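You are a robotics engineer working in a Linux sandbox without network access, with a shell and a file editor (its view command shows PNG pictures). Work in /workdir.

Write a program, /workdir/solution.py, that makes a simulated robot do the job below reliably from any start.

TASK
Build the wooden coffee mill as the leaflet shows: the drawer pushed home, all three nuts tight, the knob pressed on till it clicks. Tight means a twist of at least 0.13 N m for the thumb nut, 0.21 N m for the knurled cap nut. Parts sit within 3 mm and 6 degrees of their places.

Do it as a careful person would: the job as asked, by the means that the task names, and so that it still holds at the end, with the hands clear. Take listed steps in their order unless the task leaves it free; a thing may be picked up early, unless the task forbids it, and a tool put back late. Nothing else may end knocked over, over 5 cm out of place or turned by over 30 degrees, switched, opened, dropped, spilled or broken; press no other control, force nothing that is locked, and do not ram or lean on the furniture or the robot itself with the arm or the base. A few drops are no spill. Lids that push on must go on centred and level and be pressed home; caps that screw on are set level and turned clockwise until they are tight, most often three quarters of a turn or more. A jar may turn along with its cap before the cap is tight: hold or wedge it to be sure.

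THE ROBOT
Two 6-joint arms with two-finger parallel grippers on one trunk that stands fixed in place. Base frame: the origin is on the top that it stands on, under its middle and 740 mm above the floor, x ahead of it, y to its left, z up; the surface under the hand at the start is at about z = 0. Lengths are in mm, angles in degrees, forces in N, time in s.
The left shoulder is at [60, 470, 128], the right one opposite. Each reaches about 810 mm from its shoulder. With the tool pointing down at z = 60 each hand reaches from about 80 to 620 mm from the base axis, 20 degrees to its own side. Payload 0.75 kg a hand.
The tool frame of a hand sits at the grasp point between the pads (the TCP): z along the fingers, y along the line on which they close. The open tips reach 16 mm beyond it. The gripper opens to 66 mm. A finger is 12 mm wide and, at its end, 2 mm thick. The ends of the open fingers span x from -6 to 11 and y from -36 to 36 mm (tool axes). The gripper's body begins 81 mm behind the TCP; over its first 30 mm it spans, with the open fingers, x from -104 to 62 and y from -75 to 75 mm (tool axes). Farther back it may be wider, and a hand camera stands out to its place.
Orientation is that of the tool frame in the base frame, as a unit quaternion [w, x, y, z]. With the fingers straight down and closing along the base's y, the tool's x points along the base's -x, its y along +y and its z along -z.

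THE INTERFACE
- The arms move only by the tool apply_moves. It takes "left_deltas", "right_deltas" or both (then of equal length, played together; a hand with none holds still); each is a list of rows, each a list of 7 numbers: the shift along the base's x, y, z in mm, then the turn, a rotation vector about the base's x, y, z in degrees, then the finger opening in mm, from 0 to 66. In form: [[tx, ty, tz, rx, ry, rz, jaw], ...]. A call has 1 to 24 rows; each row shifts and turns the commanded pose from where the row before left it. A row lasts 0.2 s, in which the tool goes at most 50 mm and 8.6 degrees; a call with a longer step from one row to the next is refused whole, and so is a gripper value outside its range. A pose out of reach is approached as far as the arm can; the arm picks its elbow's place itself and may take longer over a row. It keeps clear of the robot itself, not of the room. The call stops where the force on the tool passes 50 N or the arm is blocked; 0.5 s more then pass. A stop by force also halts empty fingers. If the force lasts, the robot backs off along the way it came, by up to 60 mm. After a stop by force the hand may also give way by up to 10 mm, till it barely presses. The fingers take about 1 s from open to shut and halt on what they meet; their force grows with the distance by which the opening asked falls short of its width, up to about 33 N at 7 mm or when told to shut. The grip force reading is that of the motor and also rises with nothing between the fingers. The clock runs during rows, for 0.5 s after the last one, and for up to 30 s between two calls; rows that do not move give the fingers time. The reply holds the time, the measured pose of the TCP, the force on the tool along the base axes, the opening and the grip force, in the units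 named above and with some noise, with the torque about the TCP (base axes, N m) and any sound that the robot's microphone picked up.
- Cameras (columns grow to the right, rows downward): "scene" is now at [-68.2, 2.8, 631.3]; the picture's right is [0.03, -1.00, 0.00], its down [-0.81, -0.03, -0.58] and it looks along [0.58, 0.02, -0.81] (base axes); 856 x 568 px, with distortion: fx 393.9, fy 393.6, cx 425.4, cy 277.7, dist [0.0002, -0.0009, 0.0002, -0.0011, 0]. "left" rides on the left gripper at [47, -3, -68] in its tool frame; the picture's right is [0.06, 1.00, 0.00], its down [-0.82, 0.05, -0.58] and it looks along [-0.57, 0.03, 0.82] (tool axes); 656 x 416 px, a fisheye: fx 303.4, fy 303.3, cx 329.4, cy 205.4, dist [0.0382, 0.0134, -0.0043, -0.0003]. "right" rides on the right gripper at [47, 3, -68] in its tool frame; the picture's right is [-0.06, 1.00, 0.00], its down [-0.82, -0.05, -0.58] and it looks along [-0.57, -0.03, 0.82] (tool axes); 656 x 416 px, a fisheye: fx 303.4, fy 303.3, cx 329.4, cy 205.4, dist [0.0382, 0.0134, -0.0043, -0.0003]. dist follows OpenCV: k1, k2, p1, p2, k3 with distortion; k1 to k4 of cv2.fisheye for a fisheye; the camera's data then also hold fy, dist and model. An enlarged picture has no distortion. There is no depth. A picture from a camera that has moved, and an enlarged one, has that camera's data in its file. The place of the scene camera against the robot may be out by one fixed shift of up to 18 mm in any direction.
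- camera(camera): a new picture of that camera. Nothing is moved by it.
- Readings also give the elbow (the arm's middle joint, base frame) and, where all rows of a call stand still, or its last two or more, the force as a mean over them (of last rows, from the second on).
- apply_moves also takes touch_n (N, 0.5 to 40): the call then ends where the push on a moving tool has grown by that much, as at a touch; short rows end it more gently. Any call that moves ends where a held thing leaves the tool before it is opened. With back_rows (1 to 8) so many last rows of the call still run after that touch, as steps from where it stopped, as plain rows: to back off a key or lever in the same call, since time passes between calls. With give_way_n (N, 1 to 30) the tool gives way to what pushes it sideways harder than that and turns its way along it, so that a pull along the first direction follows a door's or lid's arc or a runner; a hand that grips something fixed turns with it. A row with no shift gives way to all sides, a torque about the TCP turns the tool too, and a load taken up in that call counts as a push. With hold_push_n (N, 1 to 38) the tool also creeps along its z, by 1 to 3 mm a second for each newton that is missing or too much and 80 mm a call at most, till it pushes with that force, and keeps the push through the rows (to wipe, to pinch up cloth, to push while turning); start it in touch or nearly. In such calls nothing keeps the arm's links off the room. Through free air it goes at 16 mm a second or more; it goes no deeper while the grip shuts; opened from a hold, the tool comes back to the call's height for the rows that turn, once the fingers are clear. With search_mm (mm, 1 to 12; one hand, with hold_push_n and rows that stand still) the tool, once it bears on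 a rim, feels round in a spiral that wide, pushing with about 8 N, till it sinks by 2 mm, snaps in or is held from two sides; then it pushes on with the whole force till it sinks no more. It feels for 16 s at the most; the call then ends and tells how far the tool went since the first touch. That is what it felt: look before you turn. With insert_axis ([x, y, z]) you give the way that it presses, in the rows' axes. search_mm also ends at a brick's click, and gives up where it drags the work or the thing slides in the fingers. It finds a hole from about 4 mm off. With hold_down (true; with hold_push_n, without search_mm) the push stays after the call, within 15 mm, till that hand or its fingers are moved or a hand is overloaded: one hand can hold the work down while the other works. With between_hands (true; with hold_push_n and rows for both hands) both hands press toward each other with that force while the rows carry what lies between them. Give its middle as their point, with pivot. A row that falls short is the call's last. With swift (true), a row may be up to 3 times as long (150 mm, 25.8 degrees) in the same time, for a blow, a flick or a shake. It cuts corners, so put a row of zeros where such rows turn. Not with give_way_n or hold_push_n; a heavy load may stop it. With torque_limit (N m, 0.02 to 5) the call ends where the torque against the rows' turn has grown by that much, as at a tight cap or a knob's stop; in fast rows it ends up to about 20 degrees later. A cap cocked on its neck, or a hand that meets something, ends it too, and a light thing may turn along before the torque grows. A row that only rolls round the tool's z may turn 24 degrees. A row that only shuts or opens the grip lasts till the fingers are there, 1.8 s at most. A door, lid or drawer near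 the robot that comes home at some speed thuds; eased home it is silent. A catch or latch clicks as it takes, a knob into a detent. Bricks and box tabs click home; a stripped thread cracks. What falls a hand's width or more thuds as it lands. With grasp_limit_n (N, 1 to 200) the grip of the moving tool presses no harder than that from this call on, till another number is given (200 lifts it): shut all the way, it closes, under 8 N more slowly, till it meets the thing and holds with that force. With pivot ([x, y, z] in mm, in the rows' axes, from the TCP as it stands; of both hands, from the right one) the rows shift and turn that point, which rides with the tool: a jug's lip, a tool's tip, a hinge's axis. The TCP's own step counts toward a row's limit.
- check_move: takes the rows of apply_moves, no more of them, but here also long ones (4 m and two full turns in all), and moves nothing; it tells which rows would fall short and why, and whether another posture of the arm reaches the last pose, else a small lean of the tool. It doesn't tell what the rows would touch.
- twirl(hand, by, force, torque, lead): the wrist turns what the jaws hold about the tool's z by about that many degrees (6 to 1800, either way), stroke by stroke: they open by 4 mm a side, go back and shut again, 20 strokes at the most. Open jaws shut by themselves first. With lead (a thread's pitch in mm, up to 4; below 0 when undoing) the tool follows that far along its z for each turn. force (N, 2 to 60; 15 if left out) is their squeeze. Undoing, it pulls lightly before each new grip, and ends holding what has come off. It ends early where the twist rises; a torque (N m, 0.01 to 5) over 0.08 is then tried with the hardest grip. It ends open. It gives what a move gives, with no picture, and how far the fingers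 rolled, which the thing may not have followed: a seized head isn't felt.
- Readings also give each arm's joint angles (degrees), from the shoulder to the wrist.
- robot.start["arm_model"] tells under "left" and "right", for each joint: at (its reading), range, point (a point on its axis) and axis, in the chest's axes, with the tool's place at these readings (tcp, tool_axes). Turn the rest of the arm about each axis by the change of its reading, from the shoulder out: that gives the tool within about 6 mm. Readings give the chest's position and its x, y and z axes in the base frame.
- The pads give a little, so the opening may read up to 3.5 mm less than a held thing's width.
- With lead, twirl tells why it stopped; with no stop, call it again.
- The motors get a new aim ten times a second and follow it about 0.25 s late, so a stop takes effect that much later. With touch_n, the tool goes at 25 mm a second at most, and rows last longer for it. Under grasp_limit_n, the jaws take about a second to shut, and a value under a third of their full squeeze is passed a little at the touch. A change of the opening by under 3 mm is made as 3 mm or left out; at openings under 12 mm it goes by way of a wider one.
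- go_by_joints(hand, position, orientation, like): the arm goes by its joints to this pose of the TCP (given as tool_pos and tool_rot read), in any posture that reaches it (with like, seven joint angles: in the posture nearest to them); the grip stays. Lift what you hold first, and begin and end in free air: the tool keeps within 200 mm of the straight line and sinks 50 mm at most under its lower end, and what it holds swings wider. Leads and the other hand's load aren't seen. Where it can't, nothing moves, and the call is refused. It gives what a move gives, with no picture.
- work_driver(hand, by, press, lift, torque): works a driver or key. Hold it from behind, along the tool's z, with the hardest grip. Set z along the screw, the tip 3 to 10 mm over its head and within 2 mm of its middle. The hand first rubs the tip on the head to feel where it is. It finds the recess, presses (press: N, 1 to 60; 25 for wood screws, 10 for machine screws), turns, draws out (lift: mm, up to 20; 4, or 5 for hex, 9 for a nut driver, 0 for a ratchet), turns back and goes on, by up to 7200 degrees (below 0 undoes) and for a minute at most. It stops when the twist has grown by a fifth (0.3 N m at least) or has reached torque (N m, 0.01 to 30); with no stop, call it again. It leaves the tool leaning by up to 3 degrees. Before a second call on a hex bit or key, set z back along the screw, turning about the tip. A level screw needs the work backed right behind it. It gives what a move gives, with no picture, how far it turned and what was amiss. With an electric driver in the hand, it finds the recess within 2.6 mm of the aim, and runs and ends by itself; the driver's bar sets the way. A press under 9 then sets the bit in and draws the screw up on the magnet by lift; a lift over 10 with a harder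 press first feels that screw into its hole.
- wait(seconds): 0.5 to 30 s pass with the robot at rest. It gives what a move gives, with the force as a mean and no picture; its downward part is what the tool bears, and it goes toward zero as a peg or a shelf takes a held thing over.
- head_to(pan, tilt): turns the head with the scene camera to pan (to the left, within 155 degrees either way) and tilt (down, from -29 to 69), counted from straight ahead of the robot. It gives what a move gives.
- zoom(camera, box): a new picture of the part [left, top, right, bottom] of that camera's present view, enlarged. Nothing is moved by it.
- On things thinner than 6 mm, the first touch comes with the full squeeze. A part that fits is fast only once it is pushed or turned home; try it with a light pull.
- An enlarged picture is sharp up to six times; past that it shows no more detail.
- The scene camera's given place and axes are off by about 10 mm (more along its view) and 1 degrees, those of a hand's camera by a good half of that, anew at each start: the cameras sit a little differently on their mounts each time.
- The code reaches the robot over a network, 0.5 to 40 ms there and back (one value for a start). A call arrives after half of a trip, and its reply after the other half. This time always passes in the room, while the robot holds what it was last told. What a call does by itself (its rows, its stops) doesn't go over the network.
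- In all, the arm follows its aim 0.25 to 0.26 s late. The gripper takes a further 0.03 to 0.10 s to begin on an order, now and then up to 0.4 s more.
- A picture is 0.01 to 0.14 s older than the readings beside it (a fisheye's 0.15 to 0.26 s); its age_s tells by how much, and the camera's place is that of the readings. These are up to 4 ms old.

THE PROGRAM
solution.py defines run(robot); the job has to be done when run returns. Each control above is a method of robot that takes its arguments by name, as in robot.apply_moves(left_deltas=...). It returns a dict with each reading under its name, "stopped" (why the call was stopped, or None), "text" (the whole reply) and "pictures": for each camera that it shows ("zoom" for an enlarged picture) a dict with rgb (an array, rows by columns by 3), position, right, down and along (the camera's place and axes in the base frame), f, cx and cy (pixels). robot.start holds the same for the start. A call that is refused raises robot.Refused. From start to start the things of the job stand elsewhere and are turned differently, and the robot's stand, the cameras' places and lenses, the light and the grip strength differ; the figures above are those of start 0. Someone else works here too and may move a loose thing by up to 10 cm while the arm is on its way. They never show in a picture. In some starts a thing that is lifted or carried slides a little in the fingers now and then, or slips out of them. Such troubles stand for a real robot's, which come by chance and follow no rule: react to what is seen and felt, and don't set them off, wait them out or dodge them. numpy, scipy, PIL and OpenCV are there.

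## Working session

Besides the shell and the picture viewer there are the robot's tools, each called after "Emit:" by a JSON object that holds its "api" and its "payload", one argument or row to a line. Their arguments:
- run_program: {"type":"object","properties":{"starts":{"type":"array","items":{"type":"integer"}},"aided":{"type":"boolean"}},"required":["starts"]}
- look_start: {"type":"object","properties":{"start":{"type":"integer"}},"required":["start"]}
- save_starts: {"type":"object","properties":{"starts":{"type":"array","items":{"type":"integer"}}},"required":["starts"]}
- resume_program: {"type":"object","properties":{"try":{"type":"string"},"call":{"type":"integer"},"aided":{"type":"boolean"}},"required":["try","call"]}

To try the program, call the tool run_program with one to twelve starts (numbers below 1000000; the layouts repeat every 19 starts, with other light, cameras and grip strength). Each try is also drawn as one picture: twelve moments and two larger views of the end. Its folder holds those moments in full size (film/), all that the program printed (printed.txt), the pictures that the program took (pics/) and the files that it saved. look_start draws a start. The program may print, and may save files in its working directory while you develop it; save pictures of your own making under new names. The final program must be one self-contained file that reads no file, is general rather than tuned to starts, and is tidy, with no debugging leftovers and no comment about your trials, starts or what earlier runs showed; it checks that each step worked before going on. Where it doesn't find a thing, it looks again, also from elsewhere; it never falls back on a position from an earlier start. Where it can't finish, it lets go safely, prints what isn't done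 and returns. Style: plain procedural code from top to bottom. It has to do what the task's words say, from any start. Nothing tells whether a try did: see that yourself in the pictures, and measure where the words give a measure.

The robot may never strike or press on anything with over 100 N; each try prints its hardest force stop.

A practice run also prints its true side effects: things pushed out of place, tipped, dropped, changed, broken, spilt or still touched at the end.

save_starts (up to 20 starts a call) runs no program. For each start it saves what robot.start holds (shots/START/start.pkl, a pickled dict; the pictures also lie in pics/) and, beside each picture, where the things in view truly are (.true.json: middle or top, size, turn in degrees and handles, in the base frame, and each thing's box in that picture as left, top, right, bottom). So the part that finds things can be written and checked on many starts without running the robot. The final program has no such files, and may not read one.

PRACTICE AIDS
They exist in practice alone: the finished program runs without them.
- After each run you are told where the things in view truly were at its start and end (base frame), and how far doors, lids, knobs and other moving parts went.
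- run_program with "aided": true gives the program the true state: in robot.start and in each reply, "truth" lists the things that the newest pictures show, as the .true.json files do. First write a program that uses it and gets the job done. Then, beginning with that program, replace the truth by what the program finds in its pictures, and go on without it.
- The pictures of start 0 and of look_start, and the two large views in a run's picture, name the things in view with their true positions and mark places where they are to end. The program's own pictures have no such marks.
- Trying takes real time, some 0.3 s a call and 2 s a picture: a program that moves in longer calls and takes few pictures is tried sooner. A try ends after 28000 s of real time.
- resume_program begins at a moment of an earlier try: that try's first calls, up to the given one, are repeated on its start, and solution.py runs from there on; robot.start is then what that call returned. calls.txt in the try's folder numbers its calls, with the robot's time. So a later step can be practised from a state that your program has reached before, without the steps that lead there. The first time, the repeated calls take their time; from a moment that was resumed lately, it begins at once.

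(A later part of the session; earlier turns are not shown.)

```bash
cd /workdir && cat src/k_nuts.py src/l_place.py
```

```text
# ---------------------------------------------------------------- the nuts

STROKE = 163.0  # the wrist rolls from this far one way to this far the other
THREAD = 1.2
NUT_OPENING = 34.5
TWIST = {'thumb nut': 0.33, 'cap nut': 0.42}  # what the wrist should read; its friction is part of that


def roll_to(hand, angle, **options):
    return roll(hand, angle - angles_now(hand)[5], **options)


def twist_of(hand):
    return -np.array(reading(hand, 'ft_torque')) @ tool_now(hand)[:3, 2]


def see_nut(hand, name):
    close = hand_view(hand, dots_of(name), 25)
    see_mill([hand_view(hand), close])
    if see_seated(name, close, (0.7, 0.7, 2, 1, 1, 20), 3, FACETS[things[name]['kind']]) < 0.12:
        raise Failed(f'the {name} is not on its thread')
    say('nut', gap(seat_of(name), place_of(name)))


def centre_on(hand, name, within, pad=0.0):
    """Sets the open fingers round the nut, with its axis this far along their pads."""
    T = pointing(place_of(name)[:3, 3] * [1, 1, 0] + (seat_of(name)[2, 3] + 4 + TIP[2]) * Z,
                 bearing(-tool_now(hand)[:3, 0])) @ pose(-pad * X)
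    miss = gap(T, tool_now(hand))
    say('off', miss)
    if size(miss[:2]) > within or not -2.5 < miss[2] < 2.5 + 0.7 * height_of(name):
        settle(hand, T, within=1.0)
        relax(hand)
        say('off', gap(T, tool_now(hand)))


def start_nut(name):
    """Sets a nut on the end of its thread. Returns the hand, which still holds it."""
    hand, _ = take(name)
    goal = min(turned_ways(name, seat_of(name)), key=lambda at: abs(angles_for(hand, tool_for(name, at))[5] + 150))
    for _ in range(3):
        lower_onto(hand, name, goal, 2.0)
        sight(hand, name)
        miss, held = gap(seat_of(name), place_of(name)), things[name]['held'][1]
        say('rel', gap(seat_of(name), alike(name, place_of(name), seat_of(name))), 'held', held[:3, 3], tilt_of(held))
        if size(miss[:2]) < 2.8:
            note_place(name, seat=in_case(lifted(seat_of(name), miss[2])))
            if size(held[:2, 3]) > 2.5 or tilt_of(held) < 175:
                let_go(hand, name, seat=things[name]['seat'])
                centre_on(hand, name, 0.0)
            return hand
        rise(hand, 12)
    raise Failed(f'the {name} does not go on its thread')


def run_down(hand, name):
    """Turns a nut down its thread, stroke by stroke, till it bears."""
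    for _ in range(14):
        if state['jaw'][hand]:
            centre_on(hand, name, 2.0)
            set_jaw(hand, 0, grasp_limit_n=15)
        before, height = angles_now(hand)[5], height_of(name)
        stopped = roll_to(hand, STROKE, torque_limit=0.1)['stopped']
        set_jaw(hand, NUT_OPENING)
        note_place(name, seat=in_case(lifted(seat_of(name), max(0, height - THREAD * (angles_now(hand)[5] - before) / 360))))
        roll_to(hand, -STROKE)
        see_nut(hand, name)
        if stopped and height_of(name) < 4.5:
            return
    raise Failed(f'the {name} does not run down its thread')


def tighten(hand, name):
    wanted = TWIST[things[name]['kind']]
    for _ in range(6):
        centre_on(hand, name, 1.2, 2.0)
        set_jaw(hand, 0, grasp_limit_n=200)
        firm, twists = reading(hand, 'finger_gap'), [0.0]
        while twists[-1] < wanted and angles_now(hand)[5] < STROKE - 10 and reading(hand, 'finger_gap') > firm - 2:
            roll(hand, 8, 4.1)
            twists.append(twist_of(hand))
        say('twists', np.array(twists))
        roll(hand, -3)
        set_jaw(hand, NUT_OPENING)
        if twists[-1] >= wanted:
            return
        roll_to(hand, -STROKE)
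        see_nut(hand, name)
    raise Failed(f'the {name} does not get tight')


def reach_nut(hand, name, wrist):
    """Brings the open fingers down round a nut on its thread, with the wrist rolled this far."""
    def aim(height):
        at = place_of(name)[:3, 3]
        return pointing(at + (height + 4 + TIP[2]) * Z, bearing(at - state['shoulder'][hand]) - wrist)

    park(other(hand))
    state['jaw'][hand] = NUT_OPENING
    travel(hand, aim(30))
    see_nut(hand, name)
    creep(hand, aim(0), -Z, 2.0)
    centre_on(hand, name, 1.5)


def bar_crank(hand):
    """Sets the shut fingers in the crank's way, so that the shaft can't turn along with the cap nut."""
    case, hub = place_of('case'), carry(seat_of('crank'), 5 * Z)
    sides = [side for side in ROUND if abs(wrap(side - yaw_of(place_of('crank')))) > 30]
    poses = np.array([pointing(hub + 70 * heading(side), side + 180, pitch) @ flat(0, 0, 0, wrist) @ pose(-TIP)
                      for side in sides for pitch in (55, 62, 70, 78) for wrist in ROUND])
    swept = [lathe([(0, 25), (32, 25), (70, 85), (112, 108), (112, 220), (0, 220)], pose(hub), spacing=8)]
    costs = poor_sight(hand, poses @ pose(-50 * Z), carry(case, 110 * Z))
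    poses, costs = poses[np.isfinite(costs)], costs[np.isfinite(costs)]
    costs += mill_effort(hand, np.stack([poses, poses @ pose(-50 * Z)], 1), 0.0)
    poses, costs = poses[np.isfinite(costs)], costs[np.isfinite(costs)]
    costs += beyond(-clearance(hand_solids(0), poses, swept), -22, -12)
    if not np.isfinite(costs).any():
        raise Failed('the other hand does not reach the crank')
    T = in_case(poses[costs.argmin()])
    say('bar', costs.min(), angles_for(hand, case @ T), 180 - tilt_of(case @ T))
    travel(hand, case @ T @ pose(-50 * Z))
    see_mill([hand_view(hand)], 15)
    set_jaw(hand, 0)
    T = place_of('case') @ T
    creep(hand, T, T[:3, 2], 2.0, 25.0)
    note_place('case', at=case)


def note_crank(yaw):
    """Notes which way the crank points in the case's frame; the shaft and the knob turn with it."""
    note_place('shaft', seat=SEATS['shaft'][1] @ flat(0, 0, 0, yaw - CRANK_YAW))
    for name in ('crank', 'knob'):
        if 'seat' in things[name]:
            note_place(name, seat=in_case(seat_of(name)))


def see_crank():
    """Finds which way the crank points."""
    for hand in lookouts(seat_of('crank')[:3, 3]):
        view = hand_view(hand)
        see_mill([view], 20)
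        poses = [seat_of('crank') @ flat(0, 0, 0, yaw) for yaw in range(0, 360, 3)]
        solids = SHAPES['crank'] + placed(SHAPES['knob'], SEATS['knob'][1]) * ('seat' in things['knob'])
        at, share = fit_among(solids, poses, view, 2.0, (0.5, 0.5, 0.5, 0.7, 0.7, 6), solids_around('crank', 'knob'))
        say('crank', share, yaw_of(at), yaw_of(in_case(at)))
        if share > 0.14:
            return note_crank(yaw_of(in_case(at)))
    raise Failed('the crank is not where it was')


def turn_crank(yaw, within):
    """Turns the shaft by the tight cap nut till the crank points this way in the case's frame."""
    hand = nearer_hand(seat_of('crank')[:3, 3])
    for _ in range(4):
        see_crank()
        turn = wrap(yaw_of(things['crank']['seat']) - yaw)
        if abs(turn) < within:
            return
        reach_nut(hand, 'cap nut', -turn / 2)
        set_jaw(hand, 0, grasp_limit_n=15)
        roll(hand, turn, 6.0)
        set_jaw(hand, NUT_OPENING, grasp_limit_n=200)
        note_crank(yaw)
        rise(hand, 30)
    raise Failed('the crank does not turn')


def corner_toward(hand):
    """The way, in the case's frame, to that corner of its base which is nearest to the hand's shoulder."""
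    toward = bearing(carry(inv(place_of('case')), state['shoulder'][hand]))
    return toward - wrap(toward - 45, 90)


def screw_on(name):
    if 'seat' in things[name]:
        hand = nearer_hand(seat_of(name)[:3, 3])
        reach_nut(hand, name, -150)
    else:
        hand = start_nut(name)
    if name == 'cap nut':
        bar_crank(other(hand))
    run_down(hand, name)
    tighten(hand, name)
    if name == 'cap nut':
        back_off(other(hand), 60)
    rise(hand, 50)
    if name == 'cap nut':
        park(other(hand))
        see_crank()


def put_knob():
    hand = nearer_hand(place_of('knob')[:3, 3])
    if plan_for('knob', place_of('knob'))[0] > 8:
        turn_crank(corner_toward(hand), 10)
    state['clicked'] = False
    slide_on('knob')


def press_knob():
    """Presses harder and harder till the knob clicks. It is over a corner of the base then, so the mill won't tip."""
    hand = nearer_hand(seat_of('crank')[:3, 3])
    turn_crank(corner_toward(hand), 8)

    def aim(height):
        return pointing(carry(seat_of('knob'), (KNOB_HEIGHT + height) * Z), bearing(-T[:3, 0])) @ pose(-TIP)

    cost, _, T = fingertips(hand, carry(seat_of('knob'), (KNOB_HEIGHT + 4) * Z), [0 * Z, 25 * Z], [0])
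    if cost == np.inf:
        raise Failed('no hand gets over the knob')
    travel(hand, aim(28))
    close = hand_view(hand, dots_of('knob'), 20)
    see_mill([hand_view(hand), close])
    see_seated('crank', close)
    set_jaw(hand, 0)
    creep(hand, aim(8), -Z, 2.0)
    settle(hand, aim(8))
    creep(hand, aim(-6), -Z, give=3.0)
    angles = angles_now(hand)
    say('contact', gap(aim(0), tool_now(hand)))
    for force in range(4, 53, 4):
        if bear_down(hand, angles, force)['stopped'] or state['clicked']:
            break
    say('pressed', force, gap(tool_at(hand, angles), tool_now(hand)))
    bear_down(hand, angles, 0)
    relax(hand)
    rise(hand, 30)
    if not state['clicked']:
        raise Failed('the knob does not click')
# ---------------------------------------------------------------- the whole job

def place_case():
    """Slides the case to where the arms can work on it, after moving the parts that are in the way."""
    for goal, blockers in work_places():
        state['work place'] = goal
        for name in blockers:
            cost, *plan = plan_relay(name, lambda at: 0)
            say('aside', name, cost, plan[:1])
            if cost < np.inf:
                hand, grip, width, at = plan
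                pick(hand, name, grip, width)
                set_down(hand, name, at)
        if size(gap(place_of('case'), goal)) < 1:
            return
        cost, *plan = best_grip('case', place_of('case'), goal[None], [0 * Z, 25 * Z])
        say('slide', goal[:2, 3], yaw_of(goal), cost, plan[:1])
        if cost < np.inf:
            slide_case(*plan)
            state['work place'] = place_of('case')
            if size(gap(place_of('case'), goal)) > 22:
                raise Failed('the case has not followed the hand all the way')
            return


def do_step(name):
    if name == 'case':
        return place_case()
    begun = 'seat' in things[name]
    if name == 'drawer':
        if not begun:
            put_drawer()
        push_drawer()
    elif name == 'knob':
        if not begun:
            put_knob()
        if not state['clicked']:
            press_knob()
        turn_crank(CRANK_YAW, 2.5)
    elif name in FASTENED:
        screw_on(name)
    elif not begun:
        slide_on(name)
    check_seat(name)


def put_aside(hand, name):
    """Sets a held part down on a free spot nearby, upright if it is held so."""
    at = place_of(name)
    spots, costs = free_spots(name)
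    costs += np.linalg.norm(spots - at[:3, 3], axis=1) / 300 + beyond(from_shoulders(spots)[HANDS.index(hand)], 450, 600)
    kind, spot = things[name]['kind'], spots[costs.argmin()]
    goals = [T for tilt in RESTS.get(kind, [0, 90]) for rest in rests(kind, spot, tilt)[:1]
             for turn in ROUND for T in turned_ways(name, nudge(rest, [0, 0, 0, 0, 0, turn]))]
    tools = tool_for(name, np.array(goals))
    costs = strain(hand, tools) + np.array([tilt_of(T) for T in goals]) / 3 + 30 * np.abs(tools[:, 2, 1])
    best = np.argsort(costs)[:60]
    costs = costs[best] + np.minimum(mill_effort(hand, tools[best, None], loose_for(reading(hand, 'finger_gap'))), 200)
    set_down(hand, name, goals[best[costs.argmin()]])


def free_hand(hand):
    """Empties the hand safely, and takes it out of the way."""
    name = held_by(hand)
    if name == 'case':
        let_go(hand, name, at=flat(*place_of(name)[:2, 3], 0, yaw_of(place_of(name))))
    elif name:
        try:
            if reading(hand, 'finger_gap') < 5:
                see_in_hand(hand, name, hand_view(hand))
        except Failed:
            note_place(name)
        else:
            if name == 'drawer' and size(gap(drawer_at(drawer_out()), place_of(name))) < 12 and drawer_out() < 100:
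                glide(hand, tool_for(name, drawer_at(110, 2)), 5.0)
            rise(hand, 20)
            put_aside(hand, name)
    if reading(hand, 'finger_gap') > 3 and not state['jaw'][hand]:
        set_jaw(hand, loose_for(reading(hand, 'finger_gap') + 2))
    if clearance(hand_solids(opening_of(hand)), tool_now(hand)[None], solids_around() + TABLE)[0] < 20:
        back_off(hand, 50)


def recover(name):
    """After a mishap: frees the hands, and finds out where the mill and the part in question are now."""
    for hand in HANDS:
        free_hand(hand)
    if 'trying' in state:
        key, tool = state.pop('trying')
        state['tried'].setdefault(key, []).append(tool)
    find_mill()
    if 'crank' in state['done']:
        see_crank()
    part, near = state.get('handled', (name, place_of('case')[:3, 3]))
    if part == 'case':
        return
    for hand in lookouts(near, 220, 1):
        if 'at' in things[part]:
            try:
                return see_on_table(hand, part, 15)
            except Failed:
                pass
    note_place(part)
    at = look_at_seat(part) if part == name else None
    if at is None:
        search([part], near)
    else:
        note_place(part, seat=in_case(at))


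def run(robot):
    state.update(robot=robot, reading=robot.start, head=np.eye(4), clicked=False, done=[], tried={})
    learn_arms(robot.start)
    try:
        survey()
        checkpoint('surveyed')
        build()
    except (Failed, robot.Refused) as trouble:
        print(f'Stopped: {trouble}. Not done:', ', '.join(name for name in SEATS if name not in state['done']))
    for hand in HANDS:
        try:
            free_hand(hand)
            park(hand)
        except (Failed, robot.Refused) as trouble:
            print(f'The {hand} hand is not clear: {trouble}')


def build():
    for name in ['case', *SEATS]:
        attempt = 0
        while name not in state['done']:
            try:
                if attempt:
                    recover(name)
                do_step(name)
                state['done'].append(name)
                state.pop('handled', None)
                checkpoint(name)
            except Failed as trouble:
                attempt += 1
                if attempt == 6:
                    raise
                print(f'Trying again, as {trouble}.')
                checkpoint('failed')
```

```bash
cd /workdir && cat src/a_head.py src/f_move.py src/i_pick.py
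```

```text
import cv2
import numpy as np
from scipy import ndimage, optimize
from scipy.spatial.transform import Rotation

X, Y, Z = np.eye(3)


# ---------------------------------------------------------------- poses (4 x 4 matrices; mm and degrees)

def unit(v):
    v = np.asarray(v, float)
    return v / (np.linalg.norm(v, axis=-1, keepdims=True) + 1e-12)


def pose(place=(0, 0, 0), turn=(0, 0, 0)):
    T = np.eye(4)
    T[:3, :3] = Rotation.from_rotvec(np.array(turn, float), degrees=True).as_matrix()
    T[:3, 3] = place
    return T


def flat(x, y, z, yaw=0.0):
    return pose((x, y, z), (0, 0, yaw))


def inv(T):
    return np.linalg.inv(T)


def carry(T, points):
    points = np.asarray(points, float)
    return points @ T[..., :3, :3].swapaxes(-1, -2) + (T[..., None, :3, 3] if T.ndim > 2 else T[:3, 3])


def nudge(T, step):
    """T shifted by step[:3] and turned about its own origin by the rotation vector step[3:]."""
    out = pose(turn=step[3:]) @ T
    out[:3, 3] = T[:3, 3] + step[:3]
    return out


def gap(A, B):
    """The step that nudges A onto B."""
    turn = Rotation.from_matrix(B[:3, :3] @ A[:3, :3].T).as_rotvec(degrees=True)
    return np.r_[B[:3, 3] - A[:3, 3], turn]


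def lifted(T, height):
    return pose((0, 0, height)) @ T


def yaw_of(T):
    return np.degrees(np.arctan2(T[1, 0] - T[0, 1], T[0, 0] + T[1, 1]))


def tilt_of(T):
    return np.degrees(np.arccos(np.clip(T[2, 2], -1, 1)))


def wrap(angle, period=360.0):
    return (angle + period / 2) % period - period / 2


def heading(angle):
    a = np.radians(angle)
    return np.stack([np.cos(a), np.sin(a), 0 * a], -1)


def bearing(v):
    return np.degrees(np.arctan2(v[1], v[0]))


def size(v):
    return float(np.linalg.norm(v))

# ---------------------------------------------------------------- where things are, and moving among them
# things[name] has its kind and one of: at (on the table), seat (in the case's frame), held (hand, pose in the tool's).

things = {}
TABLE = [box(-1000, 1000, -1000, 1000, -200, 0, spacing=500)]
ROBOT = [body for y in (-470, 470) for body in (
    prism(polygon([108], 8, 22.5), 0, 24, flat(60, y, 0), spacing=6), box(-140, 0, y - 50, y + 50, 0, 75, spacing=8),
    lathe([(0, 0), (64, 0), (64, 165), (0, 165)], flat(60, y, 0), spacing=8))]
ROBOT += [lathe([(0, 0), (54, 0), (54, 8), (49, 8), (49, 50), (42, 75), (0, 75)], spacing=6),
          lathe([(0, 0), *[(25, z) for z in range(0, 621, 20)], (0, 620)], pose((0, 0, 40), (0, -19, 0)), spacing=8)]


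class Failed(Exception):
    """A step could not be done."""


def place_of(name):
    thing = things[name]
    if 'seat' in thing:
        return things['case']['at'] @ thing['seat']
    if 'held' in thing:
        return tool_now(thing['held'][0]) @ thing['held'][1]
    return thing.get('at')


def note_place(name, **where):
    things[name] = dict(kind=things[name]['kind'], **where)


def shape_of(name):
    return SHAPES[things[name]['kind']]


def solids_around(*but):
    """Everything that stands on the table or sits in the mill."""
    return [body for name, thing in things.items() if name not in but and ('at' in thing or 'seat' in thing)
            for body in placed(shape_of(name), place_of(name))]


def held_by(hand):
    return next((name for name, thing in things.items() if thing.get('held', [None])[0] == hand), None)


def opening_of(hand):
    return max(reading(hand, 'finger_gap'), state['jaw'][hand])


def other(hand):
    return HANDS[1 - HANDS.index(hand)]


def missing(names):
    return [name for name in names if place_of(name) is None]


def obstacles(hand):
    """What the hand has to keep clear of. A part that isn't found yet may stand anywhere on the table."""
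    level = 100 if missing(['shaft']) else 40 if missing(SEATS) else 0
    return (solids_around() + ROBOT + placed(TABLE, pose(level * Z))
            + placed(hand_solids(opening_of(other(hand))), tool_now(other(hand))))


def raised(hand, angles, height):
    """The same pose at least this high, drawn in toward the shoulder as far as that needs."""
    T = tool_at(hand, angles)
    T[2, 3] = max(T[2, 3], height)
    inward = unit((state['shoulder'][hand] - T[:3, 3]) * [1, 1, 0])
    while angles_for(hand, T)[2] < min(angles[2], 35) - 1:
        T[:3, 3] += 5 * inward
    return np.clip(angles_for(hand, T), np.minimum(LOWEST, angles), np.maximum(HIGHEST, angles))


def route(hand, goal):
    """Joint angles from here to the goal: the lowest way up, across and down that keeps clear of everything."""
    start, name = angles_now(hand), held_by(hand)
    moving = hand_solids(opening_of(hand)) + (placed(shape_of(name), things[name]['held'][1]) if name else [])
    others, ways = obstacles(hand), []
    heights = sorted(tool_at(hand, angles)[2, 3] for angles in (start, goal))
    for height in [0] + list(np.arange(heights[0] + 20, 400, 30)):
        way = [start, raised(hand, start, height), raised(hand, goal, height), goal]
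        samples = np.vstack([np.linspace(a, b, int(np.abs(b - a).max() / 2.5) + 2) for a, b in zip(way, way[1:])])
        poses = tool_at(hand, samples)
        room = clearance(moving, poses, others, 35.0)
        need = 30.0
        for end in (0, -1):
            need = np.minimum(need, room[end] - 2 + 0.2 * np.linalg.norm(poses[:, :3, 3] - poses[end, :3, 3], axis=1))
        ways.append(((room - need).min(), way))
        if ways[-1][0] >= 0:
            break
    return max(ways, key=lambda entry: entry[0])[1]


def travel(hand, T):
    """Takes the tool through free air to about this pose."""
    for _ in range(3):
        way = route(hand, angles_for(hand, T))
        reply = follow(hand, way, 30.0 if held_by(hand) else 42.0, keep=0.6)
        miss = gap(tool_now(hand), T)
        if not reply['stopped'] and size(miss[:3]) < 25 and size(miss[3:]) < 8:
            return
    raise Failed(f'the {hand} arm does not get through')


def glide(hand, T, step=15.0):
    """Moves the tool to this pose on a straight line, by so many mm a row."""
    start = tool_now(hand)
    move = gap(start, T)
    count = int(max(size(move[:3]) / step, size(move[3:]) / 5)) + 1
    way = angles_for(hand, np.array([nudge(start, move * k / count) for k in range(count + 1)]))
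    return follow(hand, way)


def settle(hand, T, direction=Z, within=0.7, tries=5):
    """Corrects the tool's pose until it lies on the line through T that has this direction."""
    for _ in range(tries):
        miss = gap(tool_now(hand), T)
        along = miss[:3] @ direction
        if size(miss[:3] - along * direction) < within and abs(along) < 2.5 and size(miss[3:]) < 1:
            break
        glide(hand, pose(-np.clip(along, -1.5, 1.5) * direction) @ T, 5.0)


def creep(hand, T, direction, within=1.0, longest=12.0, give=7.0):
    """Closes in on T along the direction in ever shorter steps, and keeps to the line meanwhile.

    The arm is a spring: where it is held up by so many mm, it eases off again. Returns how far it is short.
    """
    def short():
        return (T[:3, 3] - tool_now(hand)[:3, 3]) @ direction

    lag = 0.0
    for _ in range(40):
        before = short()
        if before < within:
            break
        step = min(longest, max(0.7 * before, min(before, 3.0), lag / 2))
        stopped = glide(hand, pose((step - before) * direction) @ T, max(step / 3, 1.5))['stopped']
        lag = max(0.0, lag + step - before + short())
        if stopped or lag > give and before - short() < 0.3 * step:
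            relax(hand)
            break
    return short()


def rise(hand, height, direction=Z):
    """Moves the tool straight away by at least this much."""
    goal = pose((height + 3) * direction) @ tool_now(hand)
    for _ in range(4):
        if (goal[:3, 3] - tool_now(hand)[:3, 3]) @ direction > 6:
            glide(hand, goal, 8.0)


def back_off(hand, length):
    rise(hand, length, -tool_now(hand)[:3, 2])


def set_jaw(hand, opening, **options):
    state['jaw'][hand] = float(np.clip(opening, 0, 66))
    return play(hand, [STILL] * 3, **options)


def park(hand):
    T = pointing(state['shoulder'][hand] * [1, 1, 0] + [260, 0, 230], 0, 10)
    if size(gap(tool_now(hand), T)[:3]) > 40:
        travel(hand, T)
# ---------------------------------------------------------------- taking things up and setting them down

FACETS = {'thumb nut': (0, 10, 20), 'cap nut': (0, 10, 20), 'wheel': (0, 12, 24)}  # yaws at which to seek the knurls


def dots_of(name):
    return carry(place_of(name), all_dots(shape_of(name)))


def see_on_table(hand, name, within):
    """Looks at a thing near where it is believed to be, and corrects that belief."""
    view = hand_view(hand, dots_of(name), within * 0.7)
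    at, share = fit_near(shape_of(name), spun(place_of(name), FACETS.get(things[name]['kind'], [0])), view, within,
                         ON_TABLE, solids_around(name))
    if share < FAIR:
        raise Failed(f'the {name} is not where it was')
    note_place(name, at=at)


def see_in_hand(hand, name, view, within=5.0):
    """Corrects the belief of how the thing sits in the fingers; it may have slid or swung between the pads."""
    tool, held, others = tool_now(hand), things[name]['held'][1], solids_around(name)
    fits = [fit_near(shape_of(name), [tool @ held], view, within, (4, 4, 4, 4, 4, 4), others)]
    if fits[0][1] < max(ENOUGH, 0.75 * things[name].get('share', 0.4)):
        poses = [tool @ pose((0, 0, out), (0, swing, 0)) @ held for swing in range(-30, 31, 10) for out in (-5, 0, 5, 10)]
        fits.append(fit_near(shape_of(name), poses, hand_view(hand, dots_of(name), 18), 12, (6, 4, 6, 4, 10, 4), others))
    at, share = max(fits, key=lambda fit: fit[1])
    if share < FAIR:
        raise Failed(f'the {name} does not sit in the fingers as it should')
    note_place(name, held=(hand, inv(tool) @ at), share=share)


def alike(name, at, wanted):
    """The thing's pose with that turn about its axis, among those that make no difference, nearest to the wanted."""
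    turn = yaw_of(inv(at) @ wanted)
    period = PERIOD.get(things[name]['kind'])
    return at @ flat(0, 0, 0, turn - wrap(turn, period) if period else turn)


def grasp(hand, name, grip, width):
    planned = place_of(name)
    state['handled'] = name, planned[:3, 3]

    def aim(back):
        return alike(name, place_of(name), planned) @ grip @ pose(-back * Z)

    park(other(hand))
    state['jaw'][hand] = wide_for(width)
    travel(hand, aim(HOVER))
    see_on_table(hand, name, 20)
    glide(hand, aim(22))
    see_on_table(hand, name, 5)
    state['trying'] = (hand, name), aim(0)
    if creep(hand, aim(0), aim(0)[:3, 2]) > 5:
        raise Failed(f'the fingers do not get round the {name}')
    set_jaw(hand, 0, grasp_limit_n=200)
    if not width - 5 < reading(hand, 'finger_gap') < width + 3:
        raise Failed(f'the fingers did not shut on the {name}')
    note_place(name, held=(hand, inv(tool_now(hand)) @ place_of(name)))


def pick(hand, name, grip, width):
    grasp(hand, name, grip, width)
    rise(hand, 25)
    see_in_hand(hand, name, hand_view(hand, dots_of(name), 6))


def let_go(hand, name, **where):
    relax(hand)
    note_place(name, **where)
    set_jaw(hand, loose_for(reading(hand, 'finger_gap') + 2))


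def tool_for(name, at):
    """The pose of the tool that has the held thing at this place."""
    return at @ inv(things[name]['held'][1])


def set_down(hand, name, at):
    travel(hand, lifted(tool_for(name, at), 25))
    creep(hand, tool_for(name, lifted(at, -2)), -Z, give=4.0)
    let_go(hand, name, at=nudge(at, gap(at, place_of(name)) * [1, 1, 0, 0, 0, 1]))
    back_off(hand, 40)


def slide_case(hand, grip, width, goal):
    """The case is too heavy to carry, so it is slid over the table."""
    grasp(hand, 'case', grip, width)
    level, lead = np.array([1, 1, 0, 0, 0, 1]), np.zeros(6)
    for _ in range(20):
        start = tool_now(hand)
        step = gap(start, tool_for('case', goal)) * level
        if size(step[:3]) < 4 and abs(step[5]) < 3 or size(lead[:3]) > 70:
            break
        step /= max(1, size(step[:3]) / 25, abs(step[5]) / 15)
        glide(hand, nudge(start, step), 5.0)
        lead += step - gap(start, tool_now(hand)) * level
    at = place_of('case')
    let_go(hand, 'case', at=flat(*at[:2, 3], 0, yaw_of(at)))
    back_off(hand, 90)
    find_mill()
```

```bash
cd /workdir && cat src/g_look.py src/h_plan.py src/h_spots.py
```

```text
# ---------------------------------------------------------------- looking with the hands' cameras, and calibration

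FAIR, ENOUGH, SURE = 0.155, 0.2, 0.29  # shares of a thing's edges found in a picture
ON_TABLE = (30, 30, 3, 0.6, 0.6, 20)  # how far a thing's six freedoms may lie from what is believed of it


def zoom_in(whole, points, margin):
    """An enlarged picture that takes in these points and so many mm around them."""
    height, width = whole['rgb'].shape[:2]
    pixels = np.clip(project(whole, points), 0, [width, height])
    half = np.ptp(pixels, axis=0) / 2 + margin * pixels_per_mm(whole, points.mean(0))
    half = np.maximum(half, width / 13)
    middle = (pixels.min(0) + pixels.max(0)) / 2
    corners = np.clip([middle - half, middle + half], 0, [width, height])
    picture = ask('zoom', camera=whole['camera'], box=[int(v) for v in corners.ravel()])['pictures']['zoom']
    return dict(as_view(picture), at=whole['at'], screens=whole['screens'])


def hand_view(hand, points=None, margin=10.0):
    """A picture from the hand's camera: enlarged on these points if they need less than the whole of it."""
    known = dict(camera=hand, at=tool_now(hand) @ state['mount'][hand],
                 screens=placed(pair(SCREENS, reading(hand, 'finger_gap')), tool_now(hand)))
    whole = dict(state['lens'][hand], **known)
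    if points is None or np.ptp(np.clip(project(whole, points), 0, whole['rgb'].shape[1::-1]), axis=0).max() > 380:
        return dict(as_view(ask('camera', camera=hand)['pictures'][hand]), **known)
    return zoom_in(whole, points, margin)


def shifts_that_fit(solids, T, view, within, others, level):
    """The poses, shifted across the view by up to so many mm, at which the edges agree best with the picture.

    They keep their height if they are to stay level, or else their distance from the camera.
    """
    points, tangents = visible_edges(solids, T, view, others)
    if len(points) < 20:
        return []
    centre = carry(T, points.mean(0))
    scale = pixels_per_mm(view, centre)
    blur = max(within / 25, size(points.std(0)) / 35, 0.3, 1 / scale)
    pixels, normals = edge_pixels(view, T, *(a[::len(points) // 200 + 1] for a in (points, tangents)))
    steps = np.arange(-within, within + 0.01, 1.5 * blur) * scale
    grid = np.stack(np.meshgrid(steps, steps), -1)
    score = agreement(view, pixels + grid[:, :, None], normals, blur * scale).mean(-1)
    peaks = np.argwhere(score == ndimage.maximum_filter(score, 5))
    peaks = peaks[np.argsort(-score[tuple(peaks.T)])][:3]
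    rays = rays_through(view, project(view, centre) + grid[tuple(peaks.T)])
    sight = centre - view['at'][:3, 3]
    rays *= sight[2] / rays[:, 2:] if level and rays[:, 2].max() < -0.4 else size(sight)
    return [(score[tuple(peak)], pose(ray - sight) @ T, blur) for peak, ray in zip(peaks, rays)]


def spun(T, yaws):
    return [T @ flat(0, 0, 0, yaw) for yaw in yaws]


def fit_near(solids, poses, view, within, spread, others=()):
    """The best fitting pose within so many mm of one of these, and its share of edges found."""
    level = spread[0] > 3 * spread[2]
    starts = [start for T in poses for start in shifts_that_fit(solids, T, view, within, others, level)]
    starts.sort(key=lambda start: -start[0])
    starts = [(start, wide * blur) for score, start, blur in starts[:4] if score > 0.7 * starts[0][0] for wide in (3, 1.3)]
    fits = []
    for start, reach in starts + [(poses[0], 1.2)]:
        fine = max(0.3, 2.5 / pixels_per_mm(view, start[:3, 3]))
        fits.append(refine(solids, start, [view], spread, others, np.geomspace(max(reach, fine), fine, 5)))
    return max(fits, key=lambda fit: fit[1])


def fit_among(solids, poses, view, blur, spread, others=()):
    """The best fitting pose near one of these, which lie about twice the blur apart, and its share of edges found."""
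    scale, scores = pixels_per_mm(view, poses[0][:3, 3]), []
    for T in poses:
        points, tangents = visible_edges(solids, T, view, others)
        scores.append(agreement(view, *edge_pixels(view, T, points, tangents), blur * scale).sum() / (len(points) + 60)
                      if len(points) else 0)
    fine = max(0.3, 2.5 / scale)
    reaches = np.geomspace(max(2 * blur, fine), fine, 5)
    return max((refine(solids, poses[i], [view], spread, others, reaches) for i in np.argsort(scores)[-4:]),
               key=lambda fit: fit[1])


def calibrate_mount(hand, picture):
    """Finds where the hand's camera truly sits, from how it sees the open fingers."""
    state['lens'][hand] = whole = as_view(picture)
    whole['at'] = inv(arm_pose(hand, angles_now(hand))) @ whole['at']
    edges = [straight_edge(*((ends + Y * reading(hand, 'finger_gap') / 2) * [1, side, 1]), X, -X, 0, 0.7)
             for ends in FINGER_EDGES for side in (-1, 1)]
    fingers = [dict(plain(box(0, 1, 0, 1, 900, 901)), edges=np.vstack(edges))]
    points, tangents = (a[::4] for a in visible_edges(fingers, np.eye(4), whole))
    shifts = np.stack(np.meshgrid(*[np.arange(-18, 18.1, 1.5)] * 3), -1).reshape(-1, 1, 3)
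    score = agreement(whole, *edge_pixels(whole, np.eye(4), points + shifts, tangents), 2.8).mean(1)
    spread = (20, 20, 20, 1, 1, 1)
    fits = [refine(fingers, pose(shifts[i, 0]), [whole], spread, (), (3, 2, 1.3, 0.8, 0.6)) for i in np.argsort(-score)[:4]]
    T = max(fits, key=lambda fit: fit[1])[0]
    close = dict(as_view(ask('zoom', camera=hand, box=[165, 86, 495, 416])['pictures']['zoom']), at=whole['at'])
    T = refine(fingers, T, [whole, close], spread, (), (0.8, 0.5, 0.4))[0]
    state['mount'][hand] = inv(T) @ whole['at']


def look_poses(hand, point, far, count, pitches):
    """Free and reachable poses, as unlike each other as can be, from which the hand's camera sees this point."""
    toward = bearing(point - state['shoulder'][hand])
    poses = []
    for farther in (0, 60, 120):
        seen = state['mount'][hand][:3, 3] + (far + farther) * unit([-0.33, 0, 1])
        for pitch in pitches:
            for yaw in (0, -40, 40, -85, 85):
                for lean in (0, -15, 15):
                    poses.append(pointing(point, toward + yaw, pitch) @ pose(turn=(lean, 0, 0)) @ pose(-seen))
    poses = np.array(poses)
    angles = angles_for(hand, poses)
    good = within_reach(angles) & (angles[:, 2] > 35)
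    good[good] = clearance(hand_solids(66), poses[good], obstacles(hand), 45.0) > 44
    poses, angles, chosen = poses[good], angles[good] * [2, 1, 1, 1, 1, 0.4], [0]
    while len(chosen) < min(count, len(poses)):
        chosen.append(np.linalg.norm(angles[:, None] - angles[chosen], axis=-1).min(1).argmax())
    return poses[chosen] if len(poses) else []


def lookouts(point, far=220, count=3, pitches=(0, 15, 30, 45), hand=None):
    """Takes a hand, by default the nearer, to one pose after another from which its camera sees this point."""
    for hand in [hand] if hand else [nearer_hand(point), other(nearer_hand(point))]:
        park(other(hand))
        for T in look_poses(hand, point, far, count, pitches):
            travel(hand, T)
            if state['jaw'][hand] < 66:
                set_jaw(hand, 66)
            yield hand
            count -= 1
        if not count:
            return


def solve_offsets(sightings):
    """The joints' offsets and the case's place that best explain all the sightings of the case."""
    def misses(x):
        offsets = dict(zip(HANDS, x[:18].reshape(2, 9)))
        errors = np.array([arm_pose(hand, angles, offsets[hand]) @ seen for hand, angles, seen in sightings])
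        errors = inv(flat(x[18], x[19], 80, x[20])) @ errors @ pose(80 * Z)
        return np.r_[(x[:18].reshape(2, 9) / [2, 2, 2, 2, 2, 2, 2, 2, 10]).ravel(), errors[:, :3, 3].ravel() / 0.6,
                     Rotation.from_matrix(errors[:, :3, :3]).as_rotvec(degrees=True).ravel() / 0.15]

    case = place_of('case')
    first = np.r_[state['offsets']['left'], state['offsets']['right'], case[:2, 3], yaw_of(case)]
    x = optimize.least_squares(misses, first, loss='soft_l1', max_nfev=40).x
    state['offsets'] = dict(zip(HANDS, x[:18].reshape(2, 9)))
    note_place('case', at=flat(x[18], x[19], 0, x[20]))


def shows_front(view, at):
    """How much speaks for the drawer's opening being where it would be with the case at this pose."""
    points, tangents = visible_edges(SHAPES['case'], at, view)
    front = (np.abs(points[:, 0]) < 32) & (points[:, 1] < 0) & (np.abs(points[:, 2] - 42) < 28)
    pixels, normals = edge_pixels(view, at, points[front], tangents[front])
    return (agreement(view, pixels, normals, 0.8 * pixels_per_mm(view, at[:3, 3])) - 0.55).sum()


def calibrate_arms():
    """Looks at the case from several sides, and learns from that where its front is and how the readings are off."""
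    sightings, front = [], 0.0
    for hand in HANDS:
        seen = 0
        for _ in lookouts(carry(place_of('case'), 70 * Z), 230, 7, hand=hand):
            view = hand_view(hand, dots_of('case'), 15 if seen else 45)
            at, share = fit_near(SHAPES['case'], spun(place_of('case'), [0] if seen else [0, -6, 6]), view,
                                 25 if seen else 70, (30, 30, 30, 5, 5, 5), solids_around('case') + ROBOT)
            if share > ENOUGH:
                seen += 1
                front += shows_front(view, at) - shows_front(view, at @ flat(0, 0, 0, 180))
                sightings.append((hand, angles_now(hand), inv(tool_now(hand)) @ at))
                solve_offsets(sightings)
        if seen < 2:
            raise Failed(f'the {hand} hand does not get to see the case')
    if front < 0:
        note_place('case', at=place_of('case') @ flat(0, 0, 0, 180))
# ---------------------------------------------------------------- choosing grips

ROUND = np.arange(0, 360, 15)
PITCHES = (0, -15, 15, -30, 30, 45)
LYING = tuple(side * pitch for pitch in (40, 50, 60, 75, 90, 105, 120) for side in (-1, 1))


def grips(width, spots, turns, pitches, cost=0.0, pad=2.0):
    """Tool poses in a part's frame. A spot is x, y, the height of the fingertips' lowest corner, and a yaw."""
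    return [(flat(0, 0, 0, turn) @ pointing((x, y, low + 5 * np.abs(heading(pitch)).sum()), yaw, pitch)
             @ pose((-pad, 0, 5 - TIP[2])), width, cost)
            for x, y, low, yaw in spots for turn in turns for pitch in pitches]


GRIPS = {
    'case': grips(53.8, [(0, 0, 82, yaw) for yaw in (-45, -32, 32, 45)], (0, 180), (0, 15, 30)),
    'drawer': grips(56, [(0, 14, 12, 90)], [0], PITCHES) + grips(56, [(0, 36, 12, 90)], [0], PITCHES, 1.0)
    + grips(56, [(0, 36, 12, -90), (0, 70, 12, -90), (0, 70, 12, 90)], [0], PITCHES, 2.0),
    'shaft': grips(12, [(0, 0, 72, 0)], ROUND, PITCHES + LYING),
    'ring': grips(45.9, [(0, 0, 9.5, 0)], ROUND, PITCHES),
    'hopper': grips(3.2, [(0, -37.2, 37, 0), (0, 37.2, 37, 0)], ROUND, PITCHES + (-40, 38)),
    'bridge': grips(25.9, [(0, 0, 2, 0)], (0, 180), PITCHES)
    + grips(25.9, [(0, 0, 2, yaw) for yaw in (-30, -15, 15, 30)], (0, 180), PITCHES, 0.5),
    'thumb nut': grips(22.3, [(0, 0, 2.5, 0)], ROUND, PITCHES + LYING, pad=0),
    'collar': grips(20.8, [(0, 0, 2.5, 0)], ROUND, PITCHES + LYING),
    'wheel': grips(35, [(0, 0, 2, 0)], ROUND, PITCHES),
    'crank': grips(11.7, [(22, 0, 2, 0), (22, 0, 2, 180)], [0], PITCHES)
    + grips(21.9, [(0, 0, 2.5, yaw) for yaw in (-40, -20, 20, 40, 140, 160, 200, 220)], [0], PITCHES, 3.0),
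    'cap nut': grips(23.5, [(0, 0, 2.5, 0)], ROUND, PITCHES + LYING, pad=0),
    'knob': grips(29.6, [(0, 0, 22, 0)], ROUND, PITCHES + LYING),
}
PERIOD = {'case': 360, 'drawer': 360, 'crank': 360, 'ring': 180, 'bridge': 180, 'shaft': 60}  # the rest are round
HOVER = 60.0  # how far back from a grip the hand first looks


def wide_for(width):
    return min(66.0, width + 14)


def loose_for(width):
    return min(66.0, width + 8)


def strain(hand, poses):
    """How awkward each pose is for the arm; without limit where it is out of reach."""
    q = angles_for(hand, poses)
    pitch = np.degrees(np.arccos(np.clip(-poses[..., 2, 2], -1, 1)))
    cost = ((np.maximum(48 - q[..., 2], 0) / 12) ** 2 + (pitch / 28) ** 2 + (q[..., 5] / 140) ** 4
            + (np.maximum(30 - q[..., 4], 0) / 10) ** 2)
    return np.where(within_reach(q), cost, np.inf)


def effort(hand, ways, opening, strangers, familiars):
    """The cost of each way, which is a row of tool poses: its strain, and how near it comes to things.

    The hand is meant to come close to the familiars.
    """
    cost = strain(hand, ways).max(1)
    good = np.flatnonzero(np.isfinite(cost))
    if len(good):
        poses = ways[good].reshape(-1, 4, 4)
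        _, first, again = np.unique(np.round(poses.reshape(-1, 16), 1) + 0.0, True, True, axis=0)
        room = np.minimum.reduce([clearance(hand_solids(opening), poses[first], strangers, 16.0),
                                  clearance(pair(FINGERS, opening), poses[first], familiars, 4.0) * 4 + 8,
                                  clearance(PALM, poses[first], familiars, 16.0)])
        room = room[again.ravel()].reshape(len(good), -1).min(1)
        cost[good] += np.where(room > 4, (np.maximum(16 - room, 0) / 5) ** 2, np.inf)
    return cost


def mill_effort(hand, ways, opening, *but):
    """The cost of each way to a place at the mill or on the table."""
    mill = [name for name in things if name == 'case' or 'seat' in things[name]]
    rest = [name for name in things if name not in mill]
    return effort(hand, ways, opening, solids_around(*mill, *but) + ROBOT, solids_around(*rest, *but) + TABLE)


def poor_sight(hand, poses, point):
    """The cost of having this point far from the middle of the camera's view."""
    seen = unit(carry(inv(poses @ state['mount'][hand]), [point])[:, 0])
    return beyond(np.degrees(np.arccos(seen[:, 2])), 35, 60)


def pick_costs(hand, name, at, suits):
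    """For each grip, the cost of taking the thing from this place. Grips that have been tried in vain cost more."""
    tools, widths, costs = map(np.array, zip(*GRIPS[things[name]['kind']]))
    costs[[not suits(tool) for tool in tools]] = np.inf
    tools = at @ tools
    ways = np.stack([tools @ pose(-back * Z) for back in np.linspace(0, HOVER, 4)], 1)
    costs[(np.abs(tools[:, 2, 1]) > 0.14) | (tools[:, 2, 2] > -0.6)] = np.inf
    for tried in state['tried'].get((hand, name), []):
        costs += 3 * np.exp(-4 * ((tools - tried)[:, :3, :3] ** 2).sum((1, 2)))
    for width in set(widths):
        which = (widths == width) & np.isfinite(costs)
        costs[which] += effort(hand, ways[which], wide_for(width), solids_around(name) + ROBOT,
                               placed(shape_of(name), at) + TABLE)
    return costs


def turned_ways(name, at):
    return np.array([at @ flat(0, 0, 0, turn) for turn in range(0, 360, PERIOD.get(things[name]['kind'], 15))])


def best_grip(name, at, goals, backs, suits=lambda grip: True, watched=None):
    """The cheapest way to bring a thing from a place to one of the goals: its cost, hand, grip, width and goal.

    backs are the shifts from the goal through which it comes in; the camera is to see the watched point from there.
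    """
    kind = things[name]['kind']
    tools, widths, _ = map(np.array, zip(*GRIPS[kind]))
    plans = [(np.inf,)]
    for hand in HANDS:
        costs = pick_costs(hand, name, at, suits)
        for width in set(widths):
            which = np.flatnonzero((widths == width) & np.isfinite(costs))
            ends = (goals[None] @ tools[which, None]).reshape(-1, 4, 4)
            ways = np.stack([pose(back) @ ends for back in backs], 1)
            total = mill_effort(hand, ways, loose_for(width), name)
            if watched is not None:
                total += poor_sight(hand, ways[:, -1], watched)
            total = total.reshape(len(which), len(goals)) + costs[which, None]
            if len(which):
                i, j = np.unravel_index(total.argmin(), total.shape)
                plans.append((total[i, j], hand, tools[which[i]], width, goals[j]))
    return min(plans, key=lambda plan: plan[0])
# ---------------------------------------------------------------- choosing places on the table

def loose_things():
    return [name for name, thing in things.items() if 'at' in thing and name != 'case']


def learn_table():
    """The table is only known to be there among the things and the robot's own feet."""
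    feet = all_dots(ROBOT)
    dots = np.vstack([feet[feet[:, 0] > 0]] + [dots_of(name) for name in things if not missing([name])])
    state['table'] = cv2.convexHull(dots[dots[:, 2] < 30, :2].astype(np.float32))


def table_spots(margin):
    grid = [(x, y) for x in range(-450, 600, 15) for y in range(-390, 400, 15)]
    return np.array([(x, y, 0.0) for x, y in grid if cv2.pointPolygonTest(state['table'], (x, y), True) > margin])


def from_shoulders(points):
    """How far the points are from each of the shoulders, as seen from above."""
    return np.array([np.linalg.norm((points - state['shoulder'][hand])[..., :2], axis=-1) for hand in HANDS])


def nearer_hand(point):
    return HANDS[from_shoulders(point).argmin()]


def beyond(value, easy, most):
    """A cost that begins where the value is no longer easy, and has no limit past the most."""
    return np.where(value < most, 4 * (np.maximum(value - easy, 0) / (most - easy)) ** 2, np.inf)


def skyline(solids):
    """The highest dot over each small patch of the table, as far as it may be in a hand's way."""
    dots = all_dots(solids)
    dots = dots[np.argsort(-dots[:, 2])]
    dots = dots[dots[:, 2] < 330]
    return dots[np.unique(np.round(dots[:, :2] / 14), axis=0, return_index=True)[1]]


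def outside(points, x, y0, y1):
    """How far points are from a rectangle that reaches this far to both sides of the y axis."""
    u, v = points[..., 0], points[..., 1]
    return np.hypot(np.maximum(np.abs(u) - x, 0), np.maximum(np.maximum(y0 - v, v - y1), 0))


def room_to_work(dots, goals):
    """How much room the dots leave for sliding the case to each of the goals, and for putting the drawer in there."""
    now = place_of('case')
    seen = carry(inv(goals), dots)
    room = outside(seen, 68, -64, 64) - 14 - 0.35 * dots[:, 2]
    if 'seat' not in things['drawer']:
        room = np.minimum(room, outside(seen, 29, -210, -56) - 20 - 0.45 * np.minimum(dots[:, 2], 130))
    steps = np.array([gap(now, goal) for goal in goals])
    for share in (0.2, 0.4, 0.6, 0.8):
        between = np.tile(now, (len(goals), 1, 1))
        between[:, :3, :3] = euler('Z', [yaw_of(now) + share * steps[:, 5]])
        between[:, :3, 3] += share * steps[:, :3]
        room = np.minimum(room, outside(carry(inv(between), dots), 68, -64, 64) - 10)
    return room


def work_places():
    """Places for the case, the handiest first, each with the parts that would be in the way."""
    now = place_of('case')
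    spots = table_spots(55)
    spots = spots[(np.linalg.norm(spots - now[:3, 3], axis=1) < 240) & (from_shoulders(spots).min(0) < 490)
                  & (from_shoulders(spots).max(0) < 700)]
    goals = np.array([flat(*spot[:2], 0, yaw_of(now) + turn) for spot in [now[:3, 3], *spots] for turn in range(-90, 91, 15)])
    far = from_shoulders(carry(goals, [(0, 0, 0), (POSTS[0], 0, 0), (POSTS[1], 0, 0), (0, -74, 0), (0, -154, 0)]))
    facing = np.array([wrap(bearing(goals[:, :3, 1].T) - bearing((goals[:, :3, 3] - 110 * goals[:, :3, 1]
                                                                  - state['shoulder'][hand]).T)) for hand in HANDS])
    fitting = {'cap nut': beyond(far[..., 0], 440, 492), 'thumb nut 1': beyond(far[..., 1], 455, 515),
               'thumb nut 2': beyond(far[..., 2], 455, 515), 'shaft': beyond(far[..., 0], 490, 640),
               'drawer': beyond(far[..., 3:].max(-1), 480, 545) + beyond(np.abs(facing), 120, 160)}
    shift, turn = np.linalg.norm(goals[:, :2, 3] - now[:2, 3], axis=1), np.abs(wrap(bearing(goals[:, :3, 0].T) - yaw_of(now)))
    costs = (shift + turn > 1) * 2 + shift / 70 + turn / 35
    parts = [name for name in loose_things() if name in SEATS]
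    for name in parts:
        relay = (from_shoulders(place_of(name)[:3, 3]) > (535 if 'nut' in name else 590)) * {'shaft': 6, 'drawer': 4}.get(name, 1.5)
        costs += (fitting.get(name, beyond(far[..., 0], 480, 600) / 2) + relay[:, None]).min(0)
    goals, costs = goals[np.isfinite(costs)], costs[np.isfinite(costs)]
    costs += beyond(-room_to_work(skyline(solids_around('case', *parts) + ROBOT), goals).min(1), -10, 5)
    rooms = {name: room_to_work(skyline(placed(shape_of(name), place_of(name))), goals).min(1) for name in parts}
    for name, room in rooms.items():
        costs += np.minimum(beyond(-room, -25, 0) / 4, 3) * (4 if name == 'shaft' else 1)
    return [(goals[i], [name for name in parts if rooms[name][i] <= 0]) for i in np.argsort(costs)[:40] if np.isfinite(costs[i])]


def free_spots(name):
    """Places with room to set this thing down, and a cost for how tight each is."""
    spots, dots = table_spots(25), skyline(solids_around(name) + ROBOT)
    own = all_dots(shape_of(name))
    radius = size(np.ptp(own, axis=0)[:2]) / 2
    room = (np.linalg.norm(spots[:, None, :2] - dots[:, :2], axis=-1) - 0.5 * np.minimum(dots[:, 2], 160)).min(1)
    room = np.minimum(room, 20 + room_to_work(spots, state['work place'][None])[0]) - radius
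    return spots, beyond(-room, -45, -15)
```

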